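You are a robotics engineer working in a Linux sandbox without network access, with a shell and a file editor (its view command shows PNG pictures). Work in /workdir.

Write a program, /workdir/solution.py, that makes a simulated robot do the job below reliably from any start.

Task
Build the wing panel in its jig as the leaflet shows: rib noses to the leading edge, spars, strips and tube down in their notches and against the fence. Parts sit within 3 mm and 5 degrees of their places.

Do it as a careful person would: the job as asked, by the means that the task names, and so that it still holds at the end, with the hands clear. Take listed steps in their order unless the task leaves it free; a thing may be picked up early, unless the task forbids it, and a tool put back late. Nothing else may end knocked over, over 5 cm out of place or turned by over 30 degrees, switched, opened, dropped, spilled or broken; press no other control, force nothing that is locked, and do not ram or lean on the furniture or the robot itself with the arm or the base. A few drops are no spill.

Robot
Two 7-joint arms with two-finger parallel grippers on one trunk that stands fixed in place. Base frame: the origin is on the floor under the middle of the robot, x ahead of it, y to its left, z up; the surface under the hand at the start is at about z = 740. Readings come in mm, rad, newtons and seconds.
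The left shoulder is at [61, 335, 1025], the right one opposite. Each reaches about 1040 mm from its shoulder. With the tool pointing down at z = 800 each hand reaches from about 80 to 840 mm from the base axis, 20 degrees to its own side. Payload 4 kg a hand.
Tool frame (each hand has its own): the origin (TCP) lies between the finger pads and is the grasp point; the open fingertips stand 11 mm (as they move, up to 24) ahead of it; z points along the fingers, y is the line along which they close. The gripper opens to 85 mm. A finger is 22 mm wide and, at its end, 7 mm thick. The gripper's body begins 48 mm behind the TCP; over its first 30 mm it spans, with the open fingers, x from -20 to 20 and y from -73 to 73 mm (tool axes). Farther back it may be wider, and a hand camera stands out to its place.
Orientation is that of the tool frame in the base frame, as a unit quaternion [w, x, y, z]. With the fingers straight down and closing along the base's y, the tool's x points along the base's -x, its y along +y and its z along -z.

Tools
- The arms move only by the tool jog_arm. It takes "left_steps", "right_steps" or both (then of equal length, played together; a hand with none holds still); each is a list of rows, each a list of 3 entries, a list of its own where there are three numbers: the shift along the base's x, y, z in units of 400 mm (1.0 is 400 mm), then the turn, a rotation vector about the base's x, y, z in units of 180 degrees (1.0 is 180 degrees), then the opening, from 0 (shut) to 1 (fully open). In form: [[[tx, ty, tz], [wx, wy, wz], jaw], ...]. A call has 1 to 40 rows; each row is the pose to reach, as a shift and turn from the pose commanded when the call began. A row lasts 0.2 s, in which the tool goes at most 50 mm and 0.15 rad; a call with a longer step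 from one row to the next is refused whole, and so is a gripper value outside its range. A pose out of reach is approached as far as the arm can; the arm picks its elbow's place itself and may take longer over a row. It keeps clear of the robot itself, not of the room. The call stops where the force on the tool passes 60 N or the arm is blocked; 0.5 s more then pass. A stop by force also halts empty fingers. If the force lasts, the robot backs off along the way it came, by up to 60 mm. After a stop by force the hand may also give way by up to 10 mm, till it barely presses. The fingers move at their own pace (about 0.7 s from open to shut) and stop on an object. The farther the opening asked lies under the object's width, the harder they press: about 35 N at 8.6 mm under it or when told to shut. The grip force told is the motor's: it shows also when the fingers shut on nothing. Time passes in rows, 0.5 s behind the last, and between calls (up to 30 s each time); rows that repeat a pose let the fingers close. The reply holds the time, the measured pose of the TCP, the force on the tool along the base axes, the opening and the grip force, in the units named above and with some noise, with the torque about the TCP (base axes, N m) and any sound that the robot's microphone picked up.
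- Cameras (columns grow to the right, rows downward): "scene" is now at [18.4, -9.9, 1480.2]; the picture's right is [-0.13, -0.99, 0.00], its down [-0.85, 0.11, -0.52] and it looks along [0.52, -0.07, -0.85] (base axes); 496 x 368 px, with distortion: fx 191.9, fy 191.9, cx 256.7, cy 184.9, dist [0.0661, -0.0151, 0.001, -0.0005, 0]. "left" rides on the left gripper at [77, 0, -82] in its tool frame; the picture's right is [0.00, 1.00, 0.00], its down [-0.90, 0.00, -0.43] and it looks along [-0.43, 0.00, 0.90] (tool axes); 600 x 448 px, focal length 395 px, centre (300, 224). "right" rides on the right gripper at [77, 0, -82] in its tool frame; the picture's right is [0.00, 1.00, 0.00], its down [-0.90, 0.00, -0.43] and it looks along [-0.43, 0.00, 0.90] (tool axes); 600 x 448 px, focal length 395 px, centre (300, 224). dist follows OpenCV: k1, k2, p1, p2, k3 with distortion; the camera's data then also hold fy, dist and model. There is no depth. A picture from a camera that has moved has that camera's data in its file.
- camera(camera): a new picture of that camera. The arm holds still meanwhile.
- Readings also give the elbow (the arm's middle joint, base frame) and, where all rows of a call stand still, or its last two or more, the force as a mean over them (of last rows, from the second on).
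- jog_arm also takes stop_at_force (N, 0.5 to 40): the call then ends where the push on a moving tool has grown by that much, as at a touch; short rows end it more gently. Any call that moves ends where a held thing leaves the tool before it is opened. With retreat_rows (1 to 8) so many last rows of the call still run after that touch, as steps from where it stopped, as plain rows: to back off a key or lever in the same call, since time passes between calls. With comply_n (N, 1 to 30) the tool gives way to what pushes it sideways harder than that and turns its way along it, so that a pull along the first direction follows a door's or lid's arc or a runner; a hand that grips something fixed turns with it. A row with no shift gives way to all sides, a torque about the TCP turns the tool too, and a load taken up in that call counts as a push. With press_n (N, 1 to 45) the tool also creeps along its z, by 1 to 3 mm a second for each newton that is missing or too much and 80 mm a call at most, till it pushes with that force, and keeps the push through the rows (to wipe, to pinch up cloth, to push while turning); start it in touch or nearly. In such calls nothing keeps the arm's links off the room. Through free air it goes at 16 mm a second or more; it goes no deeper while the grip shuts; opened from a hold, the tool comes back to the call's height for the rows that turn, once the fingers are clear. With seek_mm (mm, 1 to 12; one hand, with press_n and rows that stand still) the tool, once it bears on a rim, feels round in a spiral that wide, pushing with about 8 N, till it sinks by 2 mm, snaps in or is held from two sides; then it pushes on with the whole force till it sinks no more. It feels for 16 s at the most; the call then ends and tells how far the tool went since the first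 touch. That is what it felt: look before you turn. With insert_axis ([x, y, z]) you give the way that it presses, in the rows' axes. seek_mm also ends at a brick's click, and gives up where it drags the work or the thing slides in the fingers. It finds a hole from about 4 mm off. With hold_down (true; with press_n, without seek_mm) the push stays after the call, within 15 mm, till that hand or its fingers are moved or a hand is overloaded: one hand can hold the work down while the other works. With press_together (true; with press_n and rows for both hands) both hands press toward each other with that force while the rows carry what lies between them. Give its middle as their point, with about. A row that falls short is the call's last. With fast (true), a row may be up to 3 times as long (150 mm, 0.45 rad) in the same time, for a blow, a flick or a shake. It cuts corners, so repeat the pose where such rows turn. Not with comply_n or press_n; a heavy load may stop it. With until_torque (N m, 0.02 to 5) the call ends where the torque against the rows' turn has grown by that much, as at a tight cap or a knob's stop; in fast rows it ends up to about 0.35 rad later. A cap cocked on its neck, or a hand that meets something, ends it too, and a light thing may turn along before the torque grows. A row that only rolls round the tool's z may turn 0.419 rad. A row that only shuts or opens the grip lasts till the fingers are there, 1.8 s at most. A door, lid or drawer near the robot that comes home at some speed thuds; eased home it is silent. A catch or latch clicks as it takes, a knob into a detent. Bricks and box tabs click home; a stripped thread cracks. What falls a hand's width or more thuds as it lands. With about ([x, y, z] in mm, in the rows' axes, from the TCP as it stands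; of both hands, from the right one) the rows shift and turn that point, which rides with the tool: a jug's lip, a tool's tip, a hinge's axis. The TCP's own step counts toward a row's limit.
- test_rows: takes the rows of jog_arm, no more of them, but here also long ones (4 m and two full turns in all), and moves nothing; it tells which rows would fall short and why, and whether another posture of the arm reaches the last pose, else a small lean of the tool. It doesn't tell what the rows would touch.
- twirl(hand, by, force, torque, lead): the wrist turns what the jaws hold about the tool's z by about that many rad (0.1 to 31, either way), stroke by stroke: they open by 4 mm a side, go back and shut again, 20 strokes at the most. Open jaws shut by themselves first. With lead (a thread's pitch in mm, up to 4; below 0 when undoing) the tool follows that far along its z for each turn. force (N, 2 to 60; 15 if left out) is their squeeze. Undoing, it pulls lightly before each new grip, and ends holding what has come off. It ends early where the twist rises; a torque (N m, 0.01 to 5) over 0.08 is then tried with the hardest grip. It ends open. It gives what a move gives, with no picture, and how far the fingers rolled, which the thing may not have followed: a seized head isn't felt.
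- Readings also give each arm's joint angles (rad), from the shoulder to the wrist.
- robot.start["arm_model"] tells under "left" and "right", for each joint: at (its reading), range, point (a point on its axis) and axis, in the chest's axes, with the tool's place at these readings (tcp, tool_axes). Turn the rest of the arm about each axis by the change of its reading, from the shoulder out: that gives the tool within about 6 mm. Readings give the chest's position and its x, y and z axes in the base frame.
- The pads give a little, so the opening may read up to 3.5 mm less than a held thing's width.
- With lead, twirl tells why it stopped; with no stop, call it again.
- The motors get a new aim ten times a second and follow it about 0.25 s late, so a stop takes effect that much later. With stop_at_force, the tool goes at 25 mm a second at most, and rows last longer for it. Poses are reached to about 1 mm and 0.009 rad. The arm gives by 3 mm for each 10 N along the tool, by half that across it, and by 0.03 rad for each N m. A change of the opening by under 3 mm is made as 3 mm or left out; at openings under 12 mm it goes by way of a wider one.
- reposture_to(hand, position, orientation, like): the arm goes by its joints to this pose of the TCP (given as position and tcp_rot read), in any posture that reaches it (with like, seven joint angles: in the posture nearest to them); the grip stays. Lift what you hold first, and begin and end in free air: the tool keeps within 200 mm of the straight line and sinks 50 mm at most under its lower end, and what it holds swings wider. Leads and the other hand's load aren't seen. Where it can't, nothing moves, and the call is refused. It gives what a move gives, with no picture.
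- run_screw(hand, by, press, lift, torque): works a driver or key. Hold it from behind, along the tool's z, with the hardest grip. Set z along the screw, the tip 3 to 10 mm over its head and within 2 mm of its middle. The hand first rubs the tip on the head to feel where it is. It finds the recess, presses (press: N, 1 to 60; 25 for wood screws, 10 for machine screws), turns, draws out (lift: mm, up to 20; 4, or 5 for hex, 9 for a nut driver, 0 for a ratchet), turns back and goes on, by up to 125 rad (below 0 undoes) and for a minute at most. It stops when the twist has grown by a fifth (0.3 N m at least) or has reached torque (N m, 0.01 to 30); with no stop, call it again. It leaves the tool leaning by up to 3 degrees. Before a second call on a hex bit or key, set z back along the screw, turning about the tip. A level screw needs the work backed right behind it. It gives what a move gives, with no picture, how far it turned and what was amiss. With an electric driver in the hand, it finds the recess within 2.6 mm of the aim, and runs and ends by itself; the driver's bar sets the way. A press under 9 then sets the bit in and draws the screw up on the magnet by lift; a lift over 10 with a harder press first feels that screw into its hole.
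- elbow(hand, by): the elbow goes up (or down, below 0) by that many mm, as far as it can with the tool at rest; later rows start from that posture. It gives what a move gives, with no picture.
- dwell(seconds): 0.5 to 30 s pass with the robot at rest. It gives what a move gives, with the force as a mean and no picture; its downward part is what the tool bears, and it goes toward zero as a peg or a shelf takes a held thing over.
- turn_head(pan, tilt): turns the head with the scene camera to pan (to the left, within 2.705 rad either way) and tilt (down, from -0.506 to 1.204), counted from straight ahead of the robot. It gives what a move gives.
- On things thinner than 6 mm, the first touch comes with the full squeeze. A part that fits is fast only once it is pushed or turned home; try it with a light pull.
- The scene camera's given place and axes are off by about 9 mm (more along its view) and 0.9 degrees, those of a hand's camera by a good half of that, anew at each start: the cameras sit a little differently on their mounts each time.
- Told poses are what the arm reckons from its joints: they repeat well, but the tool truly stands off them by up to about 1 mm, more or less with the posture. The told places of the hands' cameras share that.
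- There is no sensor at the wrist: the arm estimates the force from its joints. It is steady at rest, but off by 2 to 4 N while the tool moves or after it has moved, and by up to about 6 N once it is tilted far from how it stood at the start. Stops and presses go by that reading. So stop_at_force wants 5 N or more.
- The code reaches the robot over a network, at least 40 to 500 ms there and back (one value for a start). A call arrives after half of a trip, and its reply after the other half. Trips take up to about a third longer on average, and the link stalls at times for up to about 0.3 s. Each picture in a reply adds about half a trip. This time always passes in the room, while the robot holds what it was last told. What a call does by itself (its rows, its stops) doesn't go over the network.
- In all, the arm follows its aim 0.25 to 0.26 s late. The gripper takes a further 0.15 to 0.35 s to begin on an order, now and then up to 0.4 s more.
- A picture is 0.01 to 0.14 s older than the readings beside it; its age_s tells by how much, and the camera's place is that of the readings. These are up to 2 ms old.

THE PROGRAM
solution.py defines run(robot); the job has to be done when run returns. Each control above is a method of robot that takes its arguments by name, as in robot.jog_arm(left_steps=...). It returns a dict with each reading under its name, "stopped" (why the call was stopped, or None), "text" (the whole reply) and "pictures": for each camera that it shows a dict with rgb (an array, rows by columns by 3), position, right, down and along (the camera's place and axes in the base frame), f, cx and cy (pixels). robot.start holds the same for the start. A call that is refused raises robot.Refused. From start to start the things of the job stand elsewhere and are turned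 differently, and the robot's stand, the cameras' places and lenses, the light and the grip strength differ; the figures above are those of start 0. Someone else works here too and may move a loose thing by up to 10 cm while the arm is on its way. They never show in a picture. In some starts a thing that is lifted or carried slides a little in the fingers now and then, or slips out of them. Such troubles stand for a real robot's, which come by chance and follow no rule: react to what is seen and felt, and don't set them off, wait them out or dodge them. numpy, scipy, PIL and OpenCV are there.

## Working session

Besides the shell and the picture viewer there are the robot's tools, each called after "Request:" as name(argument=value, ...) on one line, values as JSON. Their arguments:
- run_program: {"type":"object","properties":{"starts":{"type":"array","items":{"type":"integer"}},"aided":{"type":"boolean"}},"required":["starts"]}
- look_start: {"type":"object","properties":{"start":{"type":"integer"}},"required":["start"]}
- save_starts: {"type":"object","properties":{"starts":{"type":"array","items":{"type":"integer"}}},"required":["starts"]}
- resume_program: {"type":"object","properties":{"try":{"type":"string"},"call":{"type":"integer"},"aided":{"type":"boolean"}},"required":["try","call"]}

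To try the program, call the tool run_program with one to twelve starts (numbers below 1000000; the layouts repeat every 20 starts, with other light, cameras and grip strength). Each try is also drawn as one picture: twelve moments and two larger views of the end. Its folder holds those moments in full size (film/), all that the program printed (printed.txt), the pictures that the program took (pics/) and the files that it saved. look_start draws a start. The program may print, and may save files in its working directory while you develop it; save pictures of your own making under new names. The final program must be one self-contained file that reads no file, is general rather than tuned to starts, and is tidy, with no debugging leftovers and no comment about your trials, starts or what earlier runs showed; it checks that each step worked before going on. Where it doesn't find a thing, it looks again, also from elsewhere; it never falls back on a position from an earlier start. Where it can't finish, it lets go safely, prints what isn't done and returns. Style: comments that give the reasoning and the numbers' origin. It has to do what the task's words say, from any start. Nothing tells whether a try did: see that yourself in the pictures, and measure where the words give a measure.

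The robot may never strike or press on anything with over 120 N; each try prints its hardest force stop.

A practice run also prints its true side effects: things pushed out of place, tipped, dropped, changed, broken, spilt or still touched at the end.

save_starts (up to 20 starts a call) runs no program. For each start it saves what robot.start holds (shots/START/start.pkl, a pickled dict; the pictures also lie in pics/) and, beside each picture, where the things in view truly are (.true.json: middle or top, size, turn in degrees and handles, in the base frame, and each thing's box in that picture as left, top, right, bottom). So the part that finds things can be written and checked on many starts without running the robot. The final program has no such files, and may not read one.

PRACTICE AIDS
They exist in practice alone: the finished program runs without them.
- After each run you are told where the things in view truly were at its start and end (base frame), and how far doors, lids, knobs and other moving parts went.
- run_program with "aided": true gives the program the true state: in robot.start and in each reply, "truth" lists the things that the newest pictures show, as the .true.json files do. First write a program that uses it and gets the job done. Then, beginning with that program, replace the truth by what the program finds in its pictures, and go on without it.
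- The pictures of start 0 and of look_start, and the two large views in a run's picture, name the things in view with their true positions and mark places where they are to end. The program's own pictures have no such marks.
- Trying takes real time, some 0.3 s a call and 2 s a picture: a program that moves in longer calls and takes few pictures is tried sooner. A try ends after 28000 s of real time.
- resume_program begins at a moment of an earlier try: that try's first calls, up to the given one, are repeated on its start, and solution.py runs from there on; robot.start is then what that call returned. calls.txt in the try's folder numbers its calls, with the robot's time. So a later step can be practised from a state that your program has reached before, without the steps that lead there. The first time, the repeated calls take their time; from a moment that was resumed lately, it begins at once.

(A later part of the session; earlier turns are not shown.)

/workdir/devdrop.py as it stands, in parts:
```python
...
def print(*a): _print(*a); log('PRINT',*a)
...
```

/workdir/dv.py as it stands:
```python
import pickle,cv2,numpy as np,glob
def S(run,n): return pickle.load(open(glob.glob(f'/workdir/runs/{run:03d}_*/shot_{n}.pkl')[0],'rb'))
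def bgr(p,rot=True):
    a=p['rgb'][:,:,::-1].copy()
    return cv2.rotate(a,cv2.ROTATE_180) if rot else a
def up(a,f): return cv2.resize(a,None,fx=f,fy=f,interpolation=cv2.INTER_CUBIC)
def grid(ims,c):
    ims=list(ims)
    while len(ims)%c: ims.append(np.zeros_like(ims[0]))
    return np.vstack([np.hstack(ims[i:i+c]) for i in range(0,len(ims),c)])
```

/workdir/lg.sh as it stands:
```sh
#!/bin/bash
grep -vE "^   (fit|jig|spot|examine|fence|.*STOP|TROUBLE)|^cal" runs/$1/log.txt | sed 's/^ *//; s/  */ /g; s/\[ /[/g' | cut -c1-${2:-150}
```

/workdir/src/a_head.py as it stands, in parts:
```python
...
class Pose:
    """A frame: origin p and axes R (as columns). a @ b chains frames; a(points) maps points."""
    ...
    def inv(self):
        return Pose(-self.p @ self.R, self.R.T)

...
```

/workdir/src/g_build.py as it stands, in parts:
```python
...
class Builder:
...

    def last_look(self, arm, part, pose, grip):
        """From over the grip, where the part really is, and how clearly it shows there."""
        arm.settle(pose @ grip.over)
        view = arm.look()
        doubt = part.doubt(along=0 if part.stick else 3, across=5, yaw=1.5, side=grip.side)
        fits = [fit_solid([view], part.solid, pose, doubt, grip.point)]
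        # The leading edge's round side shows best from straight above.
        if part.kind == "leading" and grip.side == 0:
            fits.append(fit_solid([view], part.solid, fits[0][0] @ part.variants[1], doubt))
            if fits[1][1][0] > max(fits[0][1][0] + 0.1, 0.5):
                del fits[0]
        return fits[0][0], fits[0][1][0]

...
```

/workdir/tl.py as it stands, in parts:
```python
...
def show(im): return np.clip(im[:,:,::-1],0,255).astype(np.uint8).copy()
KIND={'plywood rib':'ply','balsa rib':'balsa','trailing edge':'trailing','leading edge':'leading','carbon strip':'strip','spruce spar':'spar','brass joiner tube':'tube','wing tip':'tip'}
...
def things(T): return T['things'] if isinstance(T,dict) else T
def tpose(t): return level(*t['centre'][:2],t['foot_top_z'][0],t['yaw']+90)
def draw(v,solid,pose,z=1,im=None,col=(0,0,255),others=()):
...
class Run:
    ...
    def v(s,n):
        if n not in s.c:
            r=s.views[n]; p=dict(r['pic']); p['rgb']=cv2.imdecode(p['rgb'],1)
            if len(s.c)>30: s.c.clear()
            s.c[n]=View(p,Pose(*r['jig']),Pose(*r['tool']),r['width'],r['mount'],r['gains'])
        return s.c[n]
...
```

Request:
run_program(starts=[61,70,71,72,73,76,77,79], aided=true)

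```text
start 61: the program ran to its end; ended at 1230 s after 543 calls; force stops 0; side effects: none; picture: runs/024_start61/film.png
truly, at the start (base frame, mm): plywood rib middle [381.0, -456.0, 769.0], turned -92.0 degrees; plywood rib middle [385.0, -318.0, 769.0], turned -92.0 degrees; plywood rib middle [383.0, -387.0, 769.0], turned -92.0 degrees; balsa rib middle [386.0, -295.0, 769.0], turned -92.0 degrees; balsa rib middle [384.0, -341.0, 769.0], turned -92.0 degrees; balsa rib middle [384.0, -364.0, 769.0], turned -92.0 degrees; balsa rib middle [382.0, -410.0, 769.0], turned -92.0 degrees; balsa rib middle [381.0, -433.0, 769.0], turned -92.0 degrees; balsa rib middle [380.0, -479.0, 769.0], turned -92.0 degrees; trailing edge middle [447.0, 368.0, 756.0], turned -5.0 degrees; leading edge middle [443.0, 326.0, 759.0], turned -5.0 degrees; carbon strip middle [441.0, 294.0, 755.0], turned -5.0 degrees; spruce spar middle [438.0, 266.0, 756.0], turned -5.0 degrees; carbon strip middle [436.0, 237.0, 755.0], turned -5.0 degrees; spruce spar middle [433.0, 208.0, 756.0], turned -5.0 degrees; brass joiner tube middle [318.0, 89.0, 744.0], turned 133.0 degrees
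truly, at the end (base frame, mm): plywood rib middle [379.0, -471.0, 777.0], turned -94.0 degrees; plywood rib middle [506.0, 105.0, 775.0], turned -90.0 degrees; plywood rib middle [505.0, 66.0, 775.0], turned -90.0 degrees; balsa rib middle [386.0, -289.0, 769.0], turned -92.0 degrees; balsa rib middle [384.0, -335.0, 769.0], turned -92.0 degrees; balsa rib middle [384.0, -358.0, 769.0], turned -92.0 degrees; balsa rib middle [382.0, -404.0, 769.0], turned -92.0 degrees; balsa rib middle [381.0, -427.0, 769.0], turned -92.0 degrees; balsa rib middle [380.0, -475.0, 769.0], turned -92.0 degrees; trailing edge middle [447.0, 368.0, 756.0], turned -5.0 degrees; leading edge middle [443.0, 326.0, 759.0], turned -5.0 degrees; carbon strip middle [441.0, 294.0, 755.0], turned -5.0 degrees; spruce spar middle [438.0, 266.0, 756.0], turned -5.0 degrees; carbon strip middle [436.0, 237.0, 755.0], turned -5.0 degrees; spruce spar middle [533.0, -54.0, 766.0], turned -90.0 degrees; brass joiner tube middle [318.0, 89.0, 744.0], turned 133.0 degrees
rib 3: it slipped out of the fingers
rib 3: the fingers shut to 6.0 mm, not 3.0
rib 3: the fingers shut to 6.0 mm, not 3.0
rib 3: the fingers shut to 6.0 mm, not 3.0
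rib 3: the fingers shut to 6.0 mm, not 3.0
Stopped: the rib 3 could not be put in. Not done: rib 3, rib 4, rib 5, rib 6, rib 7, rib 8, rib 9, leading edge, trailing edge, joiner tube, wing tip, top spar, front strip, rear strip.

start 70: the program ran to its end; ended at 1687 s after 857 calls; force stops 0; side effects: none; picture: runs/024_start70/film.png
truly, at the start (base frame, mm): plywood rib middle [577.0, -476.0, 769.0], turned -90.0 degrees; plywood rib middle [576.0, -338.0, 769.0], turned -90.0 degrees; plywood rib middle [577.0, -407.0, 769.0], turned -90.0 degrees; balsa rib middle [576.0, -315.0, 769.0], turned -90.0 degrees; balsa rib middle [576.0, -361.0, 769.0], turned -90.0 degrees; balsa rib middle [576.0, -384.0, 769.0], turned -90.0 degrees; balsa rib middle [577.0, -430.0, 769.0], turned -90.0 degrees; balsa rib middle [577.0, -453.0, 769.0], turned -90.0 degrees; balsa rib middle [577.0, -499.0, 769.0], turned -90.0 degrees; trailing edge middle [592.0, 352.0, 756.0], turned -3.0 degrees; leading edge middle [590.0, 310.0, 759.0], turned -3.0 degrees; carbon strip middle [589.0, 278.0, 755.0], turned -3.0 degrees; spruce spar middle [588.0, 249.0, 756.0], turned -3.0 degrees; carbon strip middle [586.0, 220.0, 755.0], turned -3.0 degrees; spruce spar middle [585.0, 191.0, 756.0], turned -3.0 degrees; brass joiner tube middle [480.0, 31.0, 744.0], turned 46.0 degrees
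truly, at the end (base frame, mm): plywood rib middle [657.0, 105.0, 775.0], turned -90.0 degrees; plywood rib middle [581.0, -342.0, 765.0], turned -99.0 degrees; plywood rib middle [657.0, 65.0, 775.0], turned -90.0 degrees; balsa rib middle [578.0, -316.0, 769.0], turned -91.0 degrees; balsa rib middle [576.0, -363.0, 769.0], turned -91.0 degrees; balsa rib middle [577.0, -386.0, 769.0], turned -91.0 degrees; balsa rib middle [576.0, -432.0, 769.0], turned -91.0 degrees; balsa rib middle [576.0, -455.0, 769.0], turned -91.0 degrees; balsa rib middle [575.0, -500.0, 769.0], turned -91.0 degrees; trailing edge middle [592.0, 352.0, 756.0], turned -3.0 degrees; leading edge middle [590.0, 310.0, 759.0], turned -3.0 degrees; carbon strip middle [589.0, 278.0, 755.0], turned -3.0 degrees; spruce spar middle [588.0, 249.0, 756.0], turned -3.0 degrees; carbon strip middle [586.0, 220.0, 755.0], turned -3.0 degrees; spruce spar middle [681.0, -54.0, 769.0], turned -91.0 degrees; brass joiner tube middle [480.0, 31.0, 744.0], turned 46.0 degrees
lower spar: it slipped out of the fingers
rib 1: it slipped out of the fingers
rib 1: the fingers shut to 0.0 mm, not 15.1
rib 3: the fingers meet something on the way to it
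rib 3: the fingers meet something on the way to it
rib 3: the fingers meet something on the way to it
rib 3: the fingers meet something on the way to it
rib 3: the fingers shut to 0.0 mm, not 15.1
Stopped: the rib 3 could not be put in. Not done: rib 3, rib 4, rib 5, rib 6, rib 7, rib 8, rib 9, leading edge, trailing edge, joiner tube, wing tip, top spar, front strip, rear strip.

start 71: the program ran to its end; ended at 1532 s after 734 calls; force stops 0; side effects: none; picture: runs/024_start71/film.png
truly, at the start (base frame, mm): plywood rib middle [636.0, -436.0, 769.0], turned -66.0 degrees; plywood rib middle [580.0, -310.0, 769.0], turned -66.0 degrees; plywood rib middle [608.0, -373.0, 769.0], turned -66.0 degrees; balsa rib middle [571.0, -289.0, 769.0], turned -66.0 degrees; balsa rib middle [590.0, -331.0, 769.0], turned -66.0 degrees; balsa rib middle [599.0, -352.0, 769.0], turned -66.0 degrees; balsa rib middle [618.0, -394.0, 769.0], turned -66.0 degrees; balsa rib middle [627.0, -415.0, 769.0], turned -66.0 degrees; balsa rib middle [646.0, -457.0, 769.0], turned -66.0 degrees; trailing edge middle [575.0, 405.0, 756.0], turned 0.0 degrees; leading edge middle [575.0, 363.0, 759.0], turned 0.0 degrees; carbon strip middle [575.0, 331.0, 755.0], turned 0.0 degrees; spruce spar middle [574.0, 302.0, 756.0], turned 0.0 degrees; carbon strip middle [574.0, 273.0, 755.0], turned 0.0 degrees; spruce spar middle [574.0, 244.0, 756.0], turned 0.0 degrees; brass joiner tube middle [447.0, -86.0, 744.0], turned 117.0 degrees
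truly, at the end (base frame, mm): plywood rib middle [607.0, 115.0, 775.0], turned -90.0 degrees; plywood rib middle [606.0, 155.0, 775.0], turned -90.0 degrees; plywood rib middle [614.0, -376.0, 765.0], turned -55.0 degrees; balsa rib middle [570.0, -289.0, 769.0], turned -66.0 degrees; balsa rib middle [589.0, -331.0, 769.0], turned -66.0 degrees; balsa rib middle [596.0, -351.0, 769.0], turned -66.0 degrees; balsa rib middle [619.0, -393.0, 769.0], turned -66.0 degrees; balsa rib middle [627.0, -415.0, 769.0], turned -66.0 degrees; balsa rib middle [645.0, -457.0, 769.0], turned -66.0 degrees; trailing edge middle [575.0, 405.0, 756.0], turned 0.0 degrees; leading edge middle [575.0, 363.0, 759.0], turned 0.0 degrees; carbon strip middle [575.0, 331.0, 755.0], turned 0.0 degrees; spruce spar middle [574.0, 302.0, 756.0], turned 0.0 degrees; carbon strip middle [574.0, 273.0, 755.0], turned 0.0 degrees; spruce spar middle [633.0, -4.0, 766.0], turned -90.0 degrees; brass joiner tube middle [447.0, -86.0, 744.0], turned 117.0 degrees
rib 2: it slipped out of the fingers
rib 2: the fingers meet something on the way to it
rib 3: it slipped out of the fingers
rib 3: the fingers shut to 0.0 mm, not 15.1
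rib 3: the fingers meet something on the way to it
rib 3: the fingers meet something on the way to it
rib 3: the fingers meet something on the way to it
Stopped: the rib 3 could not be put in. Not done: rib 3, rib 4, rib 5, rib 6, rib 7, rib 8, rib 9, leading edge, trailing edge, joiner tube, wing tip, top spar, front strip, rear strip.

start 72: the program ran to its end; ended at 2469 s after 1025 calls; force stops 0; side effects: none; picture: runs/024_start72/film.png
truly, at the start (base frame, mm): plywood rib middle [490.0, -419.0, 769.0], turned -105.0 degrees; plywood rib middle [526.0, -285.0, 769.0], turned -105.0 degrees; plywood rib middle [508.0, -352.0, 769.0], turned -105.0 degrees; balsa rib middle [532.0, -263.0, 769.0], turned -105.0 degrees; balsa rib middle [520.0, -307.0, 769.0], turned -105.0 degrees; balsa rib middle [514.0, -330.0, 769.0], turned -105.0 degrees; balsa rib middle [502.0, -374.0, 769.0], turned -105.0 degrees; balsa rib middle [496.0, -396.0, 769.0], turned -105.0 degrees; balsa rib middle [484.0, -441.0, 769.0], turned -105.0 degrees; trailing edge middle [439.0, 459.0, 756.0], turned 5.0 degrees; leading edge middle [443.0, 417.0, 759.0], turned 5.0 degrees; carbon strip middle [445.0, 386.0, 755.0], turned 5.0 degrees; spruce spar middle [448.0, 357.0, 756.0], turned 5.0 degrees; carbon strip middle [450.0, 328.0, 755.0], turned 5.0 degrees; spruce spar middle [452.0, 299.0, 756.0], turned 5.0 degrees; brass joiner tube middle [309.0, 139.0, 744.0], turned 35.0 degrees
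truly, at the end (base frame, mm): plywood rib middle [506.0, 165.0, 775.0], turned -90.0 degrees; plywood rib middle [506.0, 205.0, 775.0], turned -90.0 degrees; plywood rib middle [506.0, 125.0, 775.0], turned -90.0 degrees; balsa rib middle [506.0, 85.0, 775.0], turned -90.0 degrees; balsa rib middle [506.0, 46.0, 775.0], turned -90.0 degrees; balsa rib middle [506.0, -115.0, 775.0], turned -90.0 degrees; balsa rib middle [506.0, 5.0, 775.0], turned -90.0 degrees; balsa rib middle [506.0, -35.0, 775.0], turned -90.0 degrees; balsa rib middle [506.0, -75.0, 775.0], turned -90.0 degrees; trailing edge middle [418.0, 46.0, 766.0], turned -90.0 degrees; leading edge middle [588.0, 46.0, 769.0], turned -90.0 degrees; carbon strip middle [468.0, 46.0, 778.0], turned -90.0 degrees; spruce spar middle [533.0, 46.0, 785.0], turned -90.0 degrees; carbon strip middle [561.0, 46.0, 782.0], turned -90.0 degrees; spruce spar middle [533.0, 46.0, 766.0], turned -90.0 degrees; brass joiner tube middle [505.0, 161.0, 779.0], turned 90.0 degrees
rib 3: it slipped out of the fingers
rib 3: it slipped out of the fingers
rib 3: the fingers shut to 17.5 mm, not 15.1
rib 9: it slipped out of the fingers
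joiner tube: it slipped out of the fingers
rear strip: it slipped out of the fingers

start 73: the program ran to its end; ended at 2523 s after 1233 calls; force stops 0; side effects: none; picture: runs/024_start73/film.png
truly, at the start (base frame, mm): plywood rib middle [673.0, -364.0, 769.0], turned -86.0 degrees; plywood rib middle [663.0, -226.0, 769.0], turned -86.0 degrees; plywood rib middle [668.0, -295.0, 769.0], turned -86.0 degrees; balsa rib middle [661.0, -203.0, 769.0], turned -86.0 degrees; balsa rib middle [664.0, -249.0, 769.0], turned -86.0 degrees; balsa rib middle [666.0, -272.0, 769.0], turned -86.0 degrees; balsa rib middle [669.0, -318.0, 769.0], turned -86.0 degrees; balsa rib middle [671.0, -341.0, 769.0], turned -86.0 degrees; balsa rib middle [674.0, -387.0, 769.0], turned -86.0 degrees; trailing edge middle [570.0, 437.0, 756.0], turned 5.0 degrees; leading edge middle [573.0, 395.0, 759.0], turned 5.0 degrees; carbon strip middle [576.0, 363.0, 755.0], turned 5.0 degrees; spruce spar middle [579.0, 334.0, 756.0], turned 5.0 degrees; carbon strip middle [581.0, 305.0, 755.0], turned 5.0 degrees; spruce spar middle [584.0, 276.0, 756.0], turned 5.0 degrees; brass joiner tube middle [417.0, 106.0, 744.0], turned -25.0 degrees
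truly, at the end (base frame, mm): plywood rib middle [606.0, 165.0, 775.0], turned -90.0 degrees; plywood rib middle [606.0, 205.0, 775.0], turned -90.0 degrees; plywood rib middle [606.0, 125.0, 775.0], turned -90.0 degrees; balsa rib middle [606.0, 85.0, 775.0], turned -90.0 degrees; balsa rib middle [606.0, 5.0, 775.0], turned -90.0 degrees; balsa rib middle [606.0, 45.0, 775.0], turned -90.0 degrees; balsa rib middle [606.0, -115.0, 775.0], turned -90.0 degrees; balsa rib middle [606.0, -75.0, 775.0], turned -90.0 degrees; trailing edge middle [518.0, 46.0, 766.0], turned -90.0 degrees; leading edge middle [688.0, 46.0, 769.0], turned -90.0 degrees; carbon strip middle [568.0, 46.0, 778.0], turned -90.0 degrees; spruce spar middle [633.0, 46.0, 785.0], turned -90.0 degrees; carbon strip middle [661.0, 46.0, 782.0], turned -90.0 degrees; spruce spar middle [633.0, 44.0, 766.0], turned -90.0 degrees; brass joiner tube middle [605.0, 160.0, 779.0], turned -90.0 degrees; wing tip middle [599.0, -137.0, 768.0], turned -90.0 degrees
lower spar: it slipped out of the fingers
rib 2: it slipped out of the fingers
rib 2: the fingers shut to 0.0 mm, not 15.1
rib 3: the fingers shut to 0.0 mm, not 3.0
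rib 7: it slipped out of the fingers
rib 7: the fingers shut to 0.0 mm, not 3.0
rib 8: it slipped out of the fingers

start 76: the program ran to its end; ended at 1219 s after 649 calls; force stops 0; side effects: none; picture: runs/024_start76/film.png
truly, at the start (base frame, mm): plywood rib middle [642.0, -462.0, 769.0], turned -91.0 degrees; plywood rib middle [644.0, -324.0, 769.0], turned -91.0 degrees; plywood rib middle [643.0, -393.0, 769.0], turned -91.0 degrees; balsa rib middle [645.0, -301.0, 769.0], turned -91.0 degrees; balsa rib middle [644.0, -347.0, 769.0], turned -91.0 degrees; balsa rib middle [644.0, -370.0, 769.0], turned -91.0 degrees; balsa rib middle [643.0, -416.0, 769.0], turned -91.0 degrees; balsa rib middle [642.0, -439.0, 769.0], turned -91.0 degrees; balsa rib middle [641.0, -485.0, 769.0], turned -91.0 degrees; trailing edge middle [631.0, 427.0, 756.0], turned -3.0 degrees; leading edge middle [629.0, 385.0, 759.0], turned -3.0 degrees; carbon strip middle [627.0, 353.0, 755.0], turned -3.0 degrees; spruce spar middle [626.0, 324.0, 756.0], turned -3.0 degrees; carbon strip middle [624.0, 295.0, 755.0], turned -3.0 degrees; spruce spar middle [623.0, 266.0, 756.0], turned -3.0 degrees; brass joiner tube middle [478.0, 187.0, 744.0], turned -91.0 degrees
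truly, at the end (base frame, mm): plywood rib middle [655.0, 115.0, 775.0], turned -90.0 degrees; plywood rib middle [655.0, 155.0, 775.0], turned -90.0 degrees; plywood rib middle [642.0, -382.0, 765.0], turned -51.0 degrees; balsa rib middle [643.0, -296.0, 769.0], turned -90.0 degrees; balsa rib middle [643.0, -342.0, 769.0], turned -90.0 degrees; balsa rib middle [642.0, -363.0, 769.0], turned -90.0 degrees; balsa rib middle [642.0, -411.0, 769.0], turned -90.0 degrees; balsa rib middle [642.0, -434.0, 769.0], turned -90.0 degrees; balsa rib middle [642.0, -480.0, 769.0], turned -90.0 degrees; trailing edge middle [631.0, 427.0, 756.0], turned -3.0 degrees; leading edge middle [629.0, 385.0, 759.0], turned -3.0 degrees; carbon strip middle [627.0, 353.0, 755.0], turned -3.0 degrees; spruce spar middle [626.0, 324.0, 756.0], turned -3.0 degrees; carbon strip middle [624.0, 295.0, 755.0], turned -3.0 degrees; spruce spar middle [683.0, -4.0, 766.0], turned -90.0 degrees; brass joiner tube middle [478.0, 187.0, 744.0], turned -91.0 degrees
rib 3: it slipped out of the fingers
rib 3: the fingers meet something on the way to it
rib 3: the fingers meet something on the way to it
rib 3: the fingers meet something on the way to it
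rib 3: the fingers meet something on the way to it
Stopped: the rib 3 could not be put in. Not done: rib 3, rib 4, rib 5, rib 6, rib 7, rib 8, rib 9, leading edge, trailing edge, joiner tube, wing tip, top spar, front strip, rear strip.

start 77: the program ran to its end; ended at 2325 s after 967 calls; force stops 0; side effects: none; picture: runs/024_start77/film.png
truly, at the start (base frame, mm): plywood rib middle [627.0, -377.0, 769.0], turned -85.0 degrees; plywood rib middle [614.0, -240.0, 769.0], turned -85.0 degrees; plywood rib middle [621.0, -308.0, 769.0], turned -85.0 degrees; balsa rib middle [612.0, -217.0, 769.0], turned -85.0 degrees; balsa rib middle [616.0, -262.0, 769.0], turned -85.0 degrees; balsa rib middle [618.0, -285.0, 769.0], turned -85.0 degrees; balsa rib middle [623.0, -331.0, 769.0], turned -85.0 degrees; balsa rib middle [625.0, -354.0, 769.0], turned -85.0 degrees; balsa rib middle [629.0, -400.0, 769.0], turned -85.0 degrees; trailing edge middle [512.0, 427.0, 756.0], turned 1.0 degrees; leading edge middle [513.0, 385.0, 759.0], turned 1.0 degrees; carbon strip middle [514.0, 353.0, 755.0], turned 1.0 degrees; spruce spar middle [515.0, 324.0, 756.0], turned 1.0 degrees; carbon strip middle [516.0, 295.0, 755.0], turned 1.0 degrees; spruce spar middle [516.0, 266.0, 756.0], turned 1.0 degrees; brass joiner tube middle [366.0, 89.0, 744.0], turned 44.0 degrees
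truly, at the end (base frame, mm): plywood rib middle [556.0, 165.0, 775.0], turned -90.0 degrees; plywood rib middle [556.0, 205.0, 775.0], turned -90.0 degrees; plywood rib middle [556.0, 125.0, 775.0], turned -90.0 degrees; balsa rib middle [556.0, 85.0, 775.0], turned -90.0 degrees; balsa rib middle [556.0, -35.0, 775.0], turned -90.0 degrees; balsa rib middle [556.0, -74.0, 775.0], turned -90.0 degrees; balsa rib middle [556.0, -115.0, 775.0], turned -90.0 degrees; balsa rib middle [556.0, 45.0, 775.0], turned -90.0 degrees; balsa rib middle [556.0, 5.0, 775.0], turned -90.0 degrees; trailing edge middle [468.0, 46.0, 766.0], turned -90.0 degrees; leading edge middle [638.0, 46.0, 769.0], turned -90.0 degrees; carbon strip middle [518.0, 46.0, 778.0], turned -90.0 degrees; spruce spar middle [583.0, 46.0, 785.0], turned -90.0 degrees; carbon strip middle [611.0, 46.0, 782.0], turned -90.0 degrees; spruce spar middle [583.0, 46.0, 766.0], turned 90.0 degrees; brass joiner tube middle [555.0, 161.0, 779.0], turned -90.0 degrees
lower spar: it slipped out of the fingers
rib 2: it slipped out of the fingers
rib 9: it slipped out of the fingers
rib 9: the fingers shut to 0.0 mm, not 3.0
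wing tip: it no longer lies where it was

start 79: the program ran to its end; ended at 2181 s after 1022 calls; force stops 0; side effects: none; picture: runs/024_start79/film.png
truly, at the start (base frame, mm): plywood rib middle [594.0, -464.0, 769.0], turned -80.0 degrees; plywood rib middle [570.0, -329.0, 769.0], turned -80.0 degrees; plywood rib middle [582.0, -397.0, 769.0], turned -80.0 degrees; balsa rib middle [565.0, -306.0, 769.0], turned -80.0 degrees; balsa rib middle [574.0, -351.0, 769.0], turned -80.0 degrees; balsa rib middle [578.0, -374.0, 769.0], turned -80.0 degrees; balsa rib middle [586.0, -419.0, 769.0], turned -80.0 degrees; balsa rib middle [590.0, -442.0, 769.0], turned -80.0 degrees; balsa rib middle [598.0, -487.0, 769.0], turned -80.0 degrees; trailing edge middle [614.0, 347.0, 756.0], turned -13.0 degrees; leading edge middle [605.0, 306.0, 759.0], turned -13.0 degrees; carbon strip middle [598.0, 275.0, 755.0], turned -13.0 degrees; spruce spar middle [591.0, 247.0, 756.0], turned -13.0 degrees; carbon strip middle [585.0, 219.0, 755.0], turned -13.0 degrees; spruce spar middle [579.0, 190.0, 756.0], turned -13.0 degrees; brass joiner tube middle [465.0, 30.0, 744.0], turned -77.0 degrees
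truly, at the end (base frame, mm): plywood rib middle [657.0, 26.0, 775.0], turned -90.0 degrees; plywood rib middle [656.0, 105.0, 775.0], turned -90.0 degrees; plywood rib middle [656.0, 65.0, 775.0], turned -90.0 degrees; balsa rib middle [656.0, -215.0, 775.0], turned -90.0 degrees; balsa rib middle [656.0, -95.0, 775.0], turned -90.0 degrees; balsa rib middle [656.0, -135.0, 775.0], turned -90.0 degrees; balsa rib middle [656.0, -175.0, 775.0], turned -90.0 degrees; trailing edge middle [568.0, -54.0, 766.0], turned -90.0 degrees; leading edge middle [738.0, -54.0, 769.0], turned -90.0 degrees; carbon strip middle [598.0, 275.0, 755.0], turned -13.0 degrees; spruce spar middle [591.0, 247.0, 756.0], turned -13.0 degrees; carbon strip middle [585.0, 219.0, 755.0], turned -13.0 degrees; spruce spar middle [683.0, -54.0, 766.0], turned -90.0 degrees; brass joiner tube middle [519.0, 57.0, 744.0], turned -85.0 degrees; wing tip middle [480.0, -154.0, 746.0], turned -4.0 degrees; finned cylinder middle [495.0, -597.0, 755.0], turned 6.0 degrees
rib 2: it slipped out of the fingers
rib 6: it slipped out of the fingers
leading edge: its end did not meet the fence
joiner tube: it is held too near a rib's station
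joiner tube: the fingers cannot get at it
joiner tube: the fingers meet something on the way to it
joiner tube: the fingers cannot get at it
joiner tube: the hands cannot pass it between them
Stopped: the joiner tube could not be put in. Not done: joiner tube, wing tip, top spar, front strip, rear strip.
```

```bash
cd /workdir && python - <<'E'
from tl import *
ims=[]
for n in (61,70,71,76):
    r=Run(f'024_start{n}'); L=[k for k,v in enumerate(r.views) if v['step']=='last_look']; F=[k for k,v in enumerate(r.views) if v['step']=='find']
    k=L[-1]; ims.append(cv2.putText(show(r.v(k).rgb),f"{n} {k}",(5,20),0,0.6,(0,0,255),2))
    print(n,[(t['name'][:3],t['centre'],t['tilt'],t['yaw'],t['foot_top_z']) for t in r.views[k]['truth'] if 'rib' in t['name'] and t['tilt']>3])
cv2.imwrite('v/a.png',grid(ims,2))
E
./lg.sh 024_start79 230 | sed -n '/leading edge$/,$p' | head -60
```

```text
61 [('ply', [380.0, -474.0, 777.0], 18, -91.0, [763.0, 790.0]), ('bal', [381.0, -475.0, 769.0], 13, -92.0, [756.0, 783.0])]
70 [('ply', [579.0, -341.0, 765.0], 90, 113.0, [764.0, 767.0]), ('bal', [575.0, -366.0, 769.0], 13, -91.0, [756.0, 783.0])]
71 [('ply', [614.0, -376.0, 765.0], 90, -55.0, [764.0, 767.0]), ('bal', [596.0, -351.0, 769.0], 13, -66.0, [756.0, 783.0])]
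76 [('ply', [642.0, -382.0, 765.0], 90, -51.0, [764.0, 767.0]), ('bal', [642.0, -363.0, 770.0], 11, -90.0, [756.0, 783.0])]
938s call 443 leading edge
grip left side 0 [167. -30. 0.] [0. 20. 13.]
clasp 456 12.0 [-0. -0.2 -0.5] [2.0, 0.4, 2.6]
lower 471 16.18 [2.51 0.28 16.18 0.39 -0.12 -0.07] [0.4, -0.9, 3.5] 12.0 T[-1.1 0.8 -1.7] y-0 t6
PRINT leading edge: its end did not meet the fence
FIND 492 [-51, 359, 0, 77, 0, 0] T[1.7 0.8 0.2] y-0 t0
grip left side 0 [167. -30. 0.] [0. 20. 13.]
clasp 498 12.0 [0.1 -0. -0.1] [1.2, 0.3, 2.0]
lower 518 0.33 [0.04 -0.42 0.33 -0.43 0.04 -0.1 ] [1.5, -2.2, 2.3] 12.0 T[-0.9 0.4 0.3] y-0 t0
1104s call 525 trailing edge
grip left side 0 [167. -0. 0.] [0. 20. 5.]
clasp 538 24.8 [0.2 0.4 0.4] [1.4, 0.2, 2.2]
lower 555 0.61 [-0.01 -0.55 0.61 -0.28 -0.24 0.04] [-1.1, 1.5, 9.3] 24.8 T[-1.5 1. 0.6] y-0 t0
1181s call 562 check
1218s call 589 joiner tube
grip left side 0 [103. -0. 0.] [0. -16. 10.]
clasp 602 8.1 [-0.1 0.3 -0.1] [1.2, -0.2, 3.3]
lower 623 4.27 [0.59 0.32 4.27 0.29 -0.49 0.14] [1.0, 0.9, 3.8] 8.1 T[-0.8 0. 3.5] y-0 t11
PRINT joiner tube: it is held too near a rib's station
strays 121 11 [(0.74, [-137, 113, -10, -175, -4, -2], 'T[1.4 -0.6 -2.3] y-180 t0'), (0.56, [-108, -30, -3, 180, 1, -1], 'T[30.6 -142.5 -11.1] y-175 t0')]
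refine 124 0.66 [-138, 112, -13, -175, -9, 0] T[0.9 -0.8 1.1] y-180 t0
inspect 1.19 [-138, 113, -13, -175, -9, 0] T[0.7 -0.6 1.6] y-180 t0
FIND 657 [-138, 113, -13, -175, -9, 0] T[0.7 -0.6 1.6] y-180 t0
PRINT joiner tube: the fingers cannot get at it
FIND 681 [-137, 113, -12, 5, 0, 0] T[-1.3 0.6 0.5] y-0 t0
grip left side 0 [95. -0. 0.] [0. 24. 10.]
BLOCKED clasp 687 16.8 [0.2 0.3 -31.9] [2.1, 1.9, 0.3]
grip left side 0 [95. -16. -0.] [0. -16. 13.]
BLOCKED clasp 694 17.2 [8.9 -0. -31. ] [-0.3, 0.3, 1.1]
grip right side 90 [-85. -0. 0.] [2. -0. 4.]
BLOCKED clasp 703 16.8 [0.6 0.4 -32.3] [2.5, -2.6, 0.8]
grip left side 0 [95. -0. 0.] [0. 24. 10.]
BLOCKED clasp 711 17.2 [-0. 0.1 -31.5] [0.8, 0.3, 0.8]
grip left side 0 [95. -16. -0.] [0. -16. 13.]
BLOCKED clasp 720 16.8 [8.9 -0.1 -30.9] [0.3, 0.1, 1.5]
grip right side 90 [-85. 0. 0.] [2. -0. 4.]
BLOCKED clasp 729 16.8 [0.3 0.4 -31.9] [2.7, -2.8, 0.2]
grip right side -90 [-85. 32. 0.] [-6. 28. 4.]
BLOCKED clasp 738 16.8 [-17.5 -0.1 -26.9] [1.8, -3.9, -0.3]
PRINT joiner tube: the fingers meet something on the way to it
strays 153 12 [(0.75, [-137, 113, -9, -175, -4, -3], 'T[1.1 -0.2 -3. ] y-180 t0'), (0.57, [-109, 33, 0, 180, -4, 2], 'T[29.1 -80.5 -10.6] y-175 t0')]
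refine 156 0.67 [-138, 112, -13, 5, 9, 1] T[-0.9 0.7 1.5] y0 t0
inspect 1.35 [-138, 113, -13, 5, 6, 0] T[-0.8 0.5 0.9] y0 t0
refine 160 0.57 [-105, 23, -1, -3, -72, 3] T[-17.8 89.7 25.5] y7 t0
inspect 0.77 [-108, 26, -7, 0, -16, 0] T[-29.4 87.4 3.4] y5 t0
refine 164 0.56 [-105, 21, 0, 2, -71, -2] T[-17.4 92.5 25.5] y3 t0
inspect 0.67 [-105, 23, 4, 0, -82, 0] T[-16. 90.6 26.8] y5 t0
strays 168 13 [(0.71, [-133, 114, -7, -120, 84, 56], 'T[2.2 1.3 -0.9] y125 t0'), (0.56, [-105, 8, 3, -4, -86, 4], 'T[-14.6 104.8 26.2] y8 t0')]
refine 171 0.67 [-133, 113, -10, 179, 82, -5] T[-0.4 0.3 -0.9] y-174 t0
inspect 1.34 [-137, 112, -13, -175, -4, 0] T[-0.7 0.1 0.1] y-180 t0
refine 175 0.68 [-134, 113, -9, 11, -82, -6] T[-0.3 -0.4 -1.2] y-6 t0
inspect 1.45 [-137, 112, -13, 5, 4, 0] T[0.8 -0.1 -0.3] y0 t0
refine 179 0.53 [-105, 17, -1, -180, 62, 0] T[20.9 -95. 20. ] y-175 t0
inspect 0.68 [-107, 14, -7, -180, 19, 0] T[27.8 -98.7 3.9] y-175 t0
FIND 862 [-108, 26, -7, 0, -16, 0] T[-28.1 86.7 1.9] y5 t0
PRINT joiner tube: the fingers cannot get at it
strays 183 11 [(0.75, [-137, 112, -10, 5, 4, 2], 'T[-1.3 1.1 -2. ] y0 t0'), (0.56, [-104, 3, 3, -7, -86, 7], 'T[-14.7 109.7 28.5] y12 t0')]
refine 186 0.66 [-138, 112, -13, -175, -9, 0] T[0.8 -0.7 1.2] y-180 t0
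inspect 1.31 [-138, 113, -13, -175, -6, 0] T[0.8 -0.6 1.1] y-180 t0
refine 190 0.56 [-105, 27, -1, 177, 73, -2] T[17.1 -86.1 26.1] y-173 t0
```

View /workdir/v/a.png

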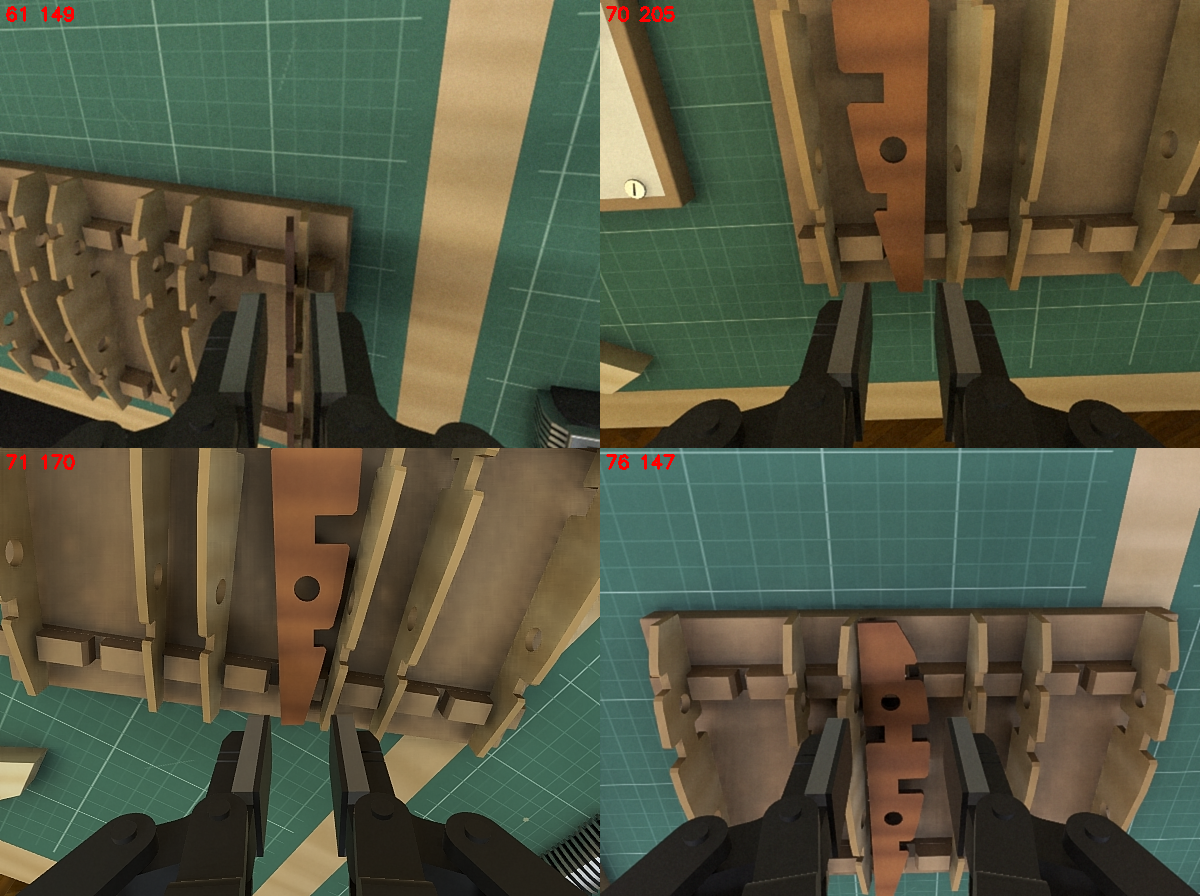

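```bash
cd /workdir && cat > t65.py <<'E'
from tl import *
import sys
for name in sys.argv[1:]:
    r=Run(name); print(name); V={v['n']:k for k,v in enumerate(r.views)}; C=r.calls; F={f['views'][0]:f for f in r.fits if f['step']=='last_look'}
    for i,c in enumerate(C):
        if c['call']=='camera' and c['step']=='last_look':
            k=V[c['n']]; f=F[k]; P=Pose(*f['pose']); v=r.views[k]; J=Pose(*v['jig']); s=v['side']
            if f['kind'] not in('ply','balsa') or P.R[2,2]>0.97 or P.p[2]>60: continue
            seq=[]
            for d in C[i+1:i+12]:
                if d['step']!='clasp': break
                seq.append(d)
            low=min(seq,key=lambda d:d['rep'][s+'_position'][2]) if seq else None
            if not low: continue
            w,x,y,z=low['rep'][s+'_tcp_rot']; T=J.inv@Pose(low['rep'][s+'_position'],Rotation.from_quat((x,y,z,w)).as_matrix())
            tip=T((0,0,24)); q=P.inv(tip); t=min([t for t in low['truth'] if KIND.get(t['name'])==f['kind']],key=lambda t:np.linalg.norm(t['centre']-J(P.p)))
            print(' ',c['n'],s[0],'rib',P.p.round(),'up',P.R[2].round(2),'spot',q.round(1),'tip z',round(tip[2],1),'open',v['width'],'->',seq[-1]['rep'][s+'_width'],'F',low['rep'][s+'_contact_force'],'stop' if any(d['rep']['stopped'] for d in seq) else '',t['foot_top_z'],t['tilt'])
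E
python t65.py 024_start70 024_start71 024_start72 024_start73 024_start79 | cut -c1-190 | awk 'NR<=62'
```

```text
024_start70
  149 r rib [ -78. -297.   13.] up [ 0. -1. -0.] spot [-63.5   0.4   7. ] tip z 12.4 open 19.9 -> 0.0 F [-0.4, 0.7, 1.2] stop [764.0, 767.0] 90
  279 r rib [ -78. -297.   12.] up [ 0.   -1.    0.01] spot [-62.9  -0.5   8.1] tip z 12.6 open 19.6 -> 19.6 F [-0.9, 0.0, 1.7] stop [764.0, 767.0] 90
  287 r rib [ -78. -297.   12.] up [ 0.   -1.    0.01] spot [-42.9  -4.8  10.4] tip z 16.9 open 25.5 -> 25.5 F [-1.2, 0.1, 0.8] stop [764.0, 767.0] 90
  294 r rib [ -78. -298.   12.] up [ 0.   -1.    0.01] spot [ -0.4 -10.7  14. ] tip z 22.9 open 32.5 -> 32.5 F [0.9, 0.2, 0.5] stop [764.0, 767.0] 90
  301 r rib [ -78. -298.   12.] up [ 0.   -1.    0.01] spot [-21.2  -8.2  12.6] tip z 20.4 open 29.7 -> 29.7 F [-0.2, -0.6, 0.6] stop [764.0, 767.0] 90
  308 r rib [ -78. -297.   12.] up [ 0.   -1.    0.01] spot [ 20.9 -10.9  13.6] tip z 23.2 open 32.5 -> 32.5 F [-0.3, 0.0, 1.0] stop [764.0, 767.0] 90
  315 r rib [ -78. -298.   12.] up [ 0.   -1.    0.01] spot [65.  -5.2 12.3] tip z 17.5 open 26.3 -> 26.3 F [1.7, 0.4, 2.1] stop [764.0, 767.0] 90
  322 r rib [ -78. -298.   12.] up [ 0.   -1.    0.01] spot [ 41.4 -10.1  13.5] tip z 22.4 open 31.6 -> 31.6 F [-0.1, -0.8, 1.6] stop [764.0, 767.0] 90
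  409 r rib [ -77. -298.   12.] up [ 0.   -1.    0.01] spot [-63.5  -0.1   8.2] tip z 12.3 open 19.9 -> 19.9 F [-0.4, 0.3, 1.1] stop [764.0, 767.0] 90
  417 r rib [ -78. -298.   12.] up [ 0.   -1.    0.01] spot [-41.4  -4.8  11. ] tip z 17.1 open 24.9 -> 24.9 F [0.2, 0.3, 0.5] stop [764.0, 767.0] 90
  424 r rib [ -78. -298.   12.] up [ 0.   -1.    0.01] spot [  0.1 -10.6  13.7] tip z 22.9 open 31.9 -> 31.9 F [-0.5, -1.3, 0.1] stop [764.0, 767.0] 90
  431 r rib [ -78. -298.   12.] up [ 0.   -1.    0.01] spot [-20.9  -8.2  12.6] tip z 20.5 open 28.8 -> 28.8 F [0.5, -0.2, 1.1] stop [764.0, 767.0] 90
  439 r rib [ -78. -298.   12.] up [ 0.   -1.    0.01] spot [ 20.3 -10.9  13.4] tip z 23.3 open 31.9 -> 31.9 F [-0.2, -0.4, -0.4] stop [764.0, 767.0] 90
  446 r rib [ -78. -298.   12.] up [ 0.   -1.    0.01] spot [63.4 -5.6 12.3] tip z 18.0 open 26.9 -> 26.9 F [0.6, 1.8, 0.8] stop [764.0, 767.0] 90
  453 r rib [ -78. -299.   12.] up [ 0.   -1.    0.01] spot [42.  -9.7 13.8] tip z 22.1 open 31.9 -> 31.9 F [-0.7, -0.5, 0.9] stop [764.0, 767.0] 90
  548 r rib [ -77. -299.   12.] up [ 0.   -1.    0.01] spot [-63.   -0.2   7.5] tip z 12.4 open 19.9 -> 19.9 F [0.2, 0.8, 0.4] stop [764.0, 767.0] 90
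  559 r rib [ -77. -299.   12.] up [ 0.   -1.    0.01] spot [-42.3  -4.6  10.5] tip z 16.9 open 24.9 -> 24.9 F [0.1, 0.9, 0.8] stop [764.0, 767.0] 90
  566 r rib [ -78. -299.   12.] up [ 0.   -1.    0.01] spot [  0.2 -10.6  13.4] tip z 23.1 open 31.9 -> 31.9 F [1.1, 0.9, 0.7] stop [764.0, 767.0] 90
  574 r rib [ -77. -299.   12.] up [ 0.   -1.    0.01] spot [-20.9  -8.3  12.8] tip z 20.7 open 28.8 -> 28.8 F [0.0, -0.5, 0.8] stop [764.0, 767.0] 90
  582 r rib [ -78. -299.   12.] up [ 0.   -1.    0.01] spot [ 20.5 -10.8  13.2] tip z 23.4 open 31.9 -> 31.9 F [-0.6, -0.3, 0.9] stop [764.0, 767.0] 90
  589 r rib [ -78. -299.   12.] up [ 0.   -1.    0.01] spot [63.3 -5.  11.9] tip z 17.7 open 26.9 -> 26.9 F [0.7, 0.3, -0.3] stop [764.0, 767.0] 90
  599 r rib [ -78. -299.   12.] up [ 0.   -1.    0.01] spot [41.5 -9.7 14. ] tip z 22.3 open 31.9 -> 31.9 F [-0.6, -0.4, 0.3] stop [764.0, 767.0] 90
  693 r rib [ -77. -299.   12.] up [ 0.   -1.    0.02] spot [-62.9  -0.3   7.8] tip z 12.4 open 19.9 -> 19.9 F [-0.4, -1.0, 1.1] stop [764.0, 767.0] 90
  700 r rib [ -77. -300.   12.] up [ 0.   -1.    0.02] spot [-41.7  -4.9  11.1] tip z 17.1 open 25.2 -> 25.2 F [-0.2, -0.5, 1.0] stop [764.0, 767.0] 90
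  707 r rib [ -78. -299.   12.] up [ 0.   -1.    0.02] spot [ -0.1 -10.9  13.9] tip z 23.3 open 31.9 -> 31.9 F [-0.3, -0.1, -0.2] stop [764.0, 767.0] 90
  714 r rib [ -78. -300.   12.] up [ 0.   -1.    0.02] spot [-21.1  -7.8  12.6] tip z 20.1 open 29.1 -> 29.1 F [0.5, -0.1, 0.6] stop [764.0, 767.0] 90
  721 r rib [ -78. -299.   12.] up [ 0.   -1.    0.02] spot [ 20.4 -11.   14. ] tip z 23.4 open 31.9 -> 31.9 F [-1.1, 0.3, 3.0] stop [764.0, 767.0] 90
  732 r rib [ -78. -300.   12.] up [ 0.   -1.    0.02] spot [64.1 -5.3 12.6] tip z 17.8 open 27.2 -> 27.2 F [1.8, 1.3, -0.2] stop [764.0, 767.0] 90
  740 r rib [ -78. -300.   12.] up [ 0.   -1.    0.02] spot [42.3 -9.7 13.4] tip z 22.2 open 31.9 -> 31.9 F [0.5, 0.0, 1.6] stop [764.0, 767.0] 90
  844 r rib [ -77. -300.   12.] up [ 0.   -1.    0.01] spot [-63.7   0.1   7.8] tip z 12.0 open 19.6 -> 0.0 F [-0.2, 0.3, 0.1] stop [764.0, 767.0] 90
024_start71
  157 r rib [  -2. -352.   12.] up [0.   1.   0.05] spot [-62.6   6.5   8. ] tip z 19.2 open 19.2 -> 19.2 F [-1.7, -2.2, 0.7] stop [764.0, 767.0] 90
  164 r rib [  -2. -352.   12.] up [0.   1.   0.05] spot [-42.2  11.3  10.5] tip z 24.1 open 25.2 -> 25.2 F [-1.1, -0.7, 0.9] stop [764.0, 767.0] 90
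  171 r rib [  -2. -352.   12.] up [0.   1.   0.05] spot [-0.6 17.  13.8] tip z 30.1 open 32.4 -> 32.4 F [-0.7, -0.8, -0.7] stop [764.0, 767.0] 90
  178 r rib [  -2. -352.   12.] up [0.   1.   0.05] spot [-20.8  14.9  12.8] tip z 27.9 open 29.1 -> 29.1 F [-1.3, -1.3, -2.0] stop [764.0, 767.0] 90
  185 r rib [  -2. -352.   12.] up [0.   1.   0.05] spot [20.8 16.5 13.9] tip z 29.6 open 32.4 -> 32.4 F [-1.0, -0.3, -2.2] stop [764.0, 767.0] 90
  194 r rib [  -2. -352.   12.] up [0.   1.   0.05] spot [63.1  3.6 10.7] tip z 16.6 open 26.4 -> 26.4 F [-1.8, -2.2, -2.0] stop [764.0, 767.0] 90
  201 r rib [  -1. -357.   13.] up [-0.    1.    0.05] spot [42.   8.2 12.1] tip z 21.4 open 31.2 -> 31.2 F [-1.3, 0.0, -0.6] stop [764.0, 767.0] 90
  304 r rib [  -0. -358.   13.] up [0.   1.   0.03] spot [-63.2  -1.    7.3] tip z 11.9 open 20.1 -> 15.3 F [-2.7, -2.0, 5.3]  [764.0, 767.0] 90
  335 r rib [   0. -359.   12.] up [0.   1.   0.03] spot [-62.7  -0.4   7.5] tip z 12.1 open 20.1 -> 0.0 F [-1.5, -1.9, -1.1] stop [764.0, 767.0] 90
  433 r rib [   2. -361.   12.] up [-0.    1.    0.03] spot [-42.2  12.   11.1] tip z 24.5 open 25.2 -> 25.2 F [-1.2, -1.5, 1.6] stop [764.0, 767.0] 90
  441 r rib [   2. -362.   12.] up [-0.    1.    0.03] spot [ 0.3 16.2 14. ] tip z 28.8 open 32.1 -> 32.1 F [-1.4, -2.0, 0.2] stop [764.0, 767.0] 90
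  449 r rib [   2. -361.   12.] up [-0.    1.    0.03] spot [-20.9  14.8  13.5] tip z 27.4 open 29.1 -> 29.1 F [-2.1, -0.7, -0.3] stop [764.0, 767.0] 90
  456 r rib [   2. -361.   12.] up [-0.    1.    0.03] spot [21.  16.3 14.7] tip z 28.9 open 32.1 -> 32.1 F [-1.3, -1.4, 0.4] stop [764.0, 767.0] 90
  463 r rib [   2. -362.   12.] up [-0.    1.    0.03] spot [64.7 11.9 11.9] tip z 24.5 open 27.3 -> 27.3 F [0.3, 0.7, 0.3] stop [764.0, 767.0] 90
  473 r rib [   2. -361.   12.] up [-0.    1.    0.03] spot [42.4 10.9 15.1] tip z 23.4 open 32.1 -> 32.1 F [0.9, -2.6, -0.3] stop [764.0, 767.0] 90
  480 r rib [   1. -360.   12.] up [-0.    1.    0.03] spot [-62.9   6.7   7.3] tip z 19.1 open 20.1 -> 20.1 F [-1.7, -0.8, 1.5] stop [764.0, 767.0] 90
  560 r rib [   1. -360.   12.] up [0.   1.   0.01] spot [-42.   12.3  11.1] tip z 24.7 open 25.5 -> 25.5 F [-1.3, -2.2, -0.5] stop [764.0, 767.0] 90
  567 r rib [   1. -361.   12.] up [0.   1.   0.01] spot [ 0.3 16.7 14.6] tip z 29.2 open 31.5 -> 31.5 F [-0.8, -0.6, -0.5] stop [764.0, 767.0] 90
  576 r rib [   1. -360.   12.] up [0.   1.   0.01] spot [-21.   15.3  13.2] tip z 27.8 open 28.5 -> 28.5 F [-1.5, -2.7, -1.1] stop [764.0, 767.0] 90
  585 r rib [   1. -360.   12.] up [0.   1.   0.01] spot [21.1 16.8 14.4] tip z 29.3 open 31.5 -> 31.5 F [-0.4, -0.7, 0.6] stop [764.0, 767.0] 90
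  593 r rib [   1. -361.   12.] up [0.   1.   0.01] spot [63.5 11.2 11.4] tip z 23.7 open 26.4 -> 26.4 F [0.7, -1.1, 0.2] stop [764.0, 767.0] 90
  600 r rib [   1. -361.   12.] up [0.   1.   0.01] spot [42.1 10.6 15. ] tip z 23.1 open 31.5 -> 31.5 F [-1.0, -1.7, -0.7] stop [764.0, 767.0] 90
  607 r rib [   1. -360.   12.] up [0.   1.   0.01] spot [-63.2   7.1   7.8] tip z 19.5 open 19.5 -> 19.5 F [-0.8, -1.0, -0.1] stop [764.0, 767.0] 90
  676 r rib [   1. -360.   12.] up [0.   1.   0.01] spot [-42.   12.1  10.8] tip z 24.4 open 25.2 -> 25.2 F [-1.6, -2.3, 0.1] stop [764.0, 767.0] 90
  684 r rib [   0. -360.   12.] up [0.   1.   0.01] spot [-0.4 16.4 14.8] tip z 28.8 open 32.4 -> 32.4 F [-1.8, -1.7, -1.7] stop [764.0, 767.0] 90
  693 r rib [   1. -360.   12.] up [0.   1.   0.01] spot [-20.5  15.   12.5] tip z 27.4 open 29.1 -> 29.1 F [-0.8, -3.0, -0.7] stop [764.0, 767.0] 90
  700 r rib [   1. -360.   12.] up [0.   1.   0.01] spot [20.8 16.4 14.9] tip z 28.9 open 32.4 -> 32.4 F [-0.4, -1.9, -1.4] stop [764.0, 767.0] 90
  707 r rib [  -0. -360.   12.] up [0.   1.   0.01] spot [65.2 10.7 11.2] tip z 23.2 open 26.4 -> 26.4 F [1.3, -0.1, -0.2] stop [764.0, 767.0] 90
  717 r rib [   0. -360.   12.] up [0.   1.   0.01] spot [42.5 10.5 14.5] tip z 23.0 open 31.2 -> 31.2 F [0.0, -1.8, -1.1] stop [764.0, 767.0] 90
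  724 r rib [   0. -360.   12.] up [0.   1.   0.01] spot [-62.5   6.8   7.2] tip z 19.0 open 19.2 -> 19.2 F [-1.2, -1.9, 1.1] stop [764.0, 767.0] 90
```

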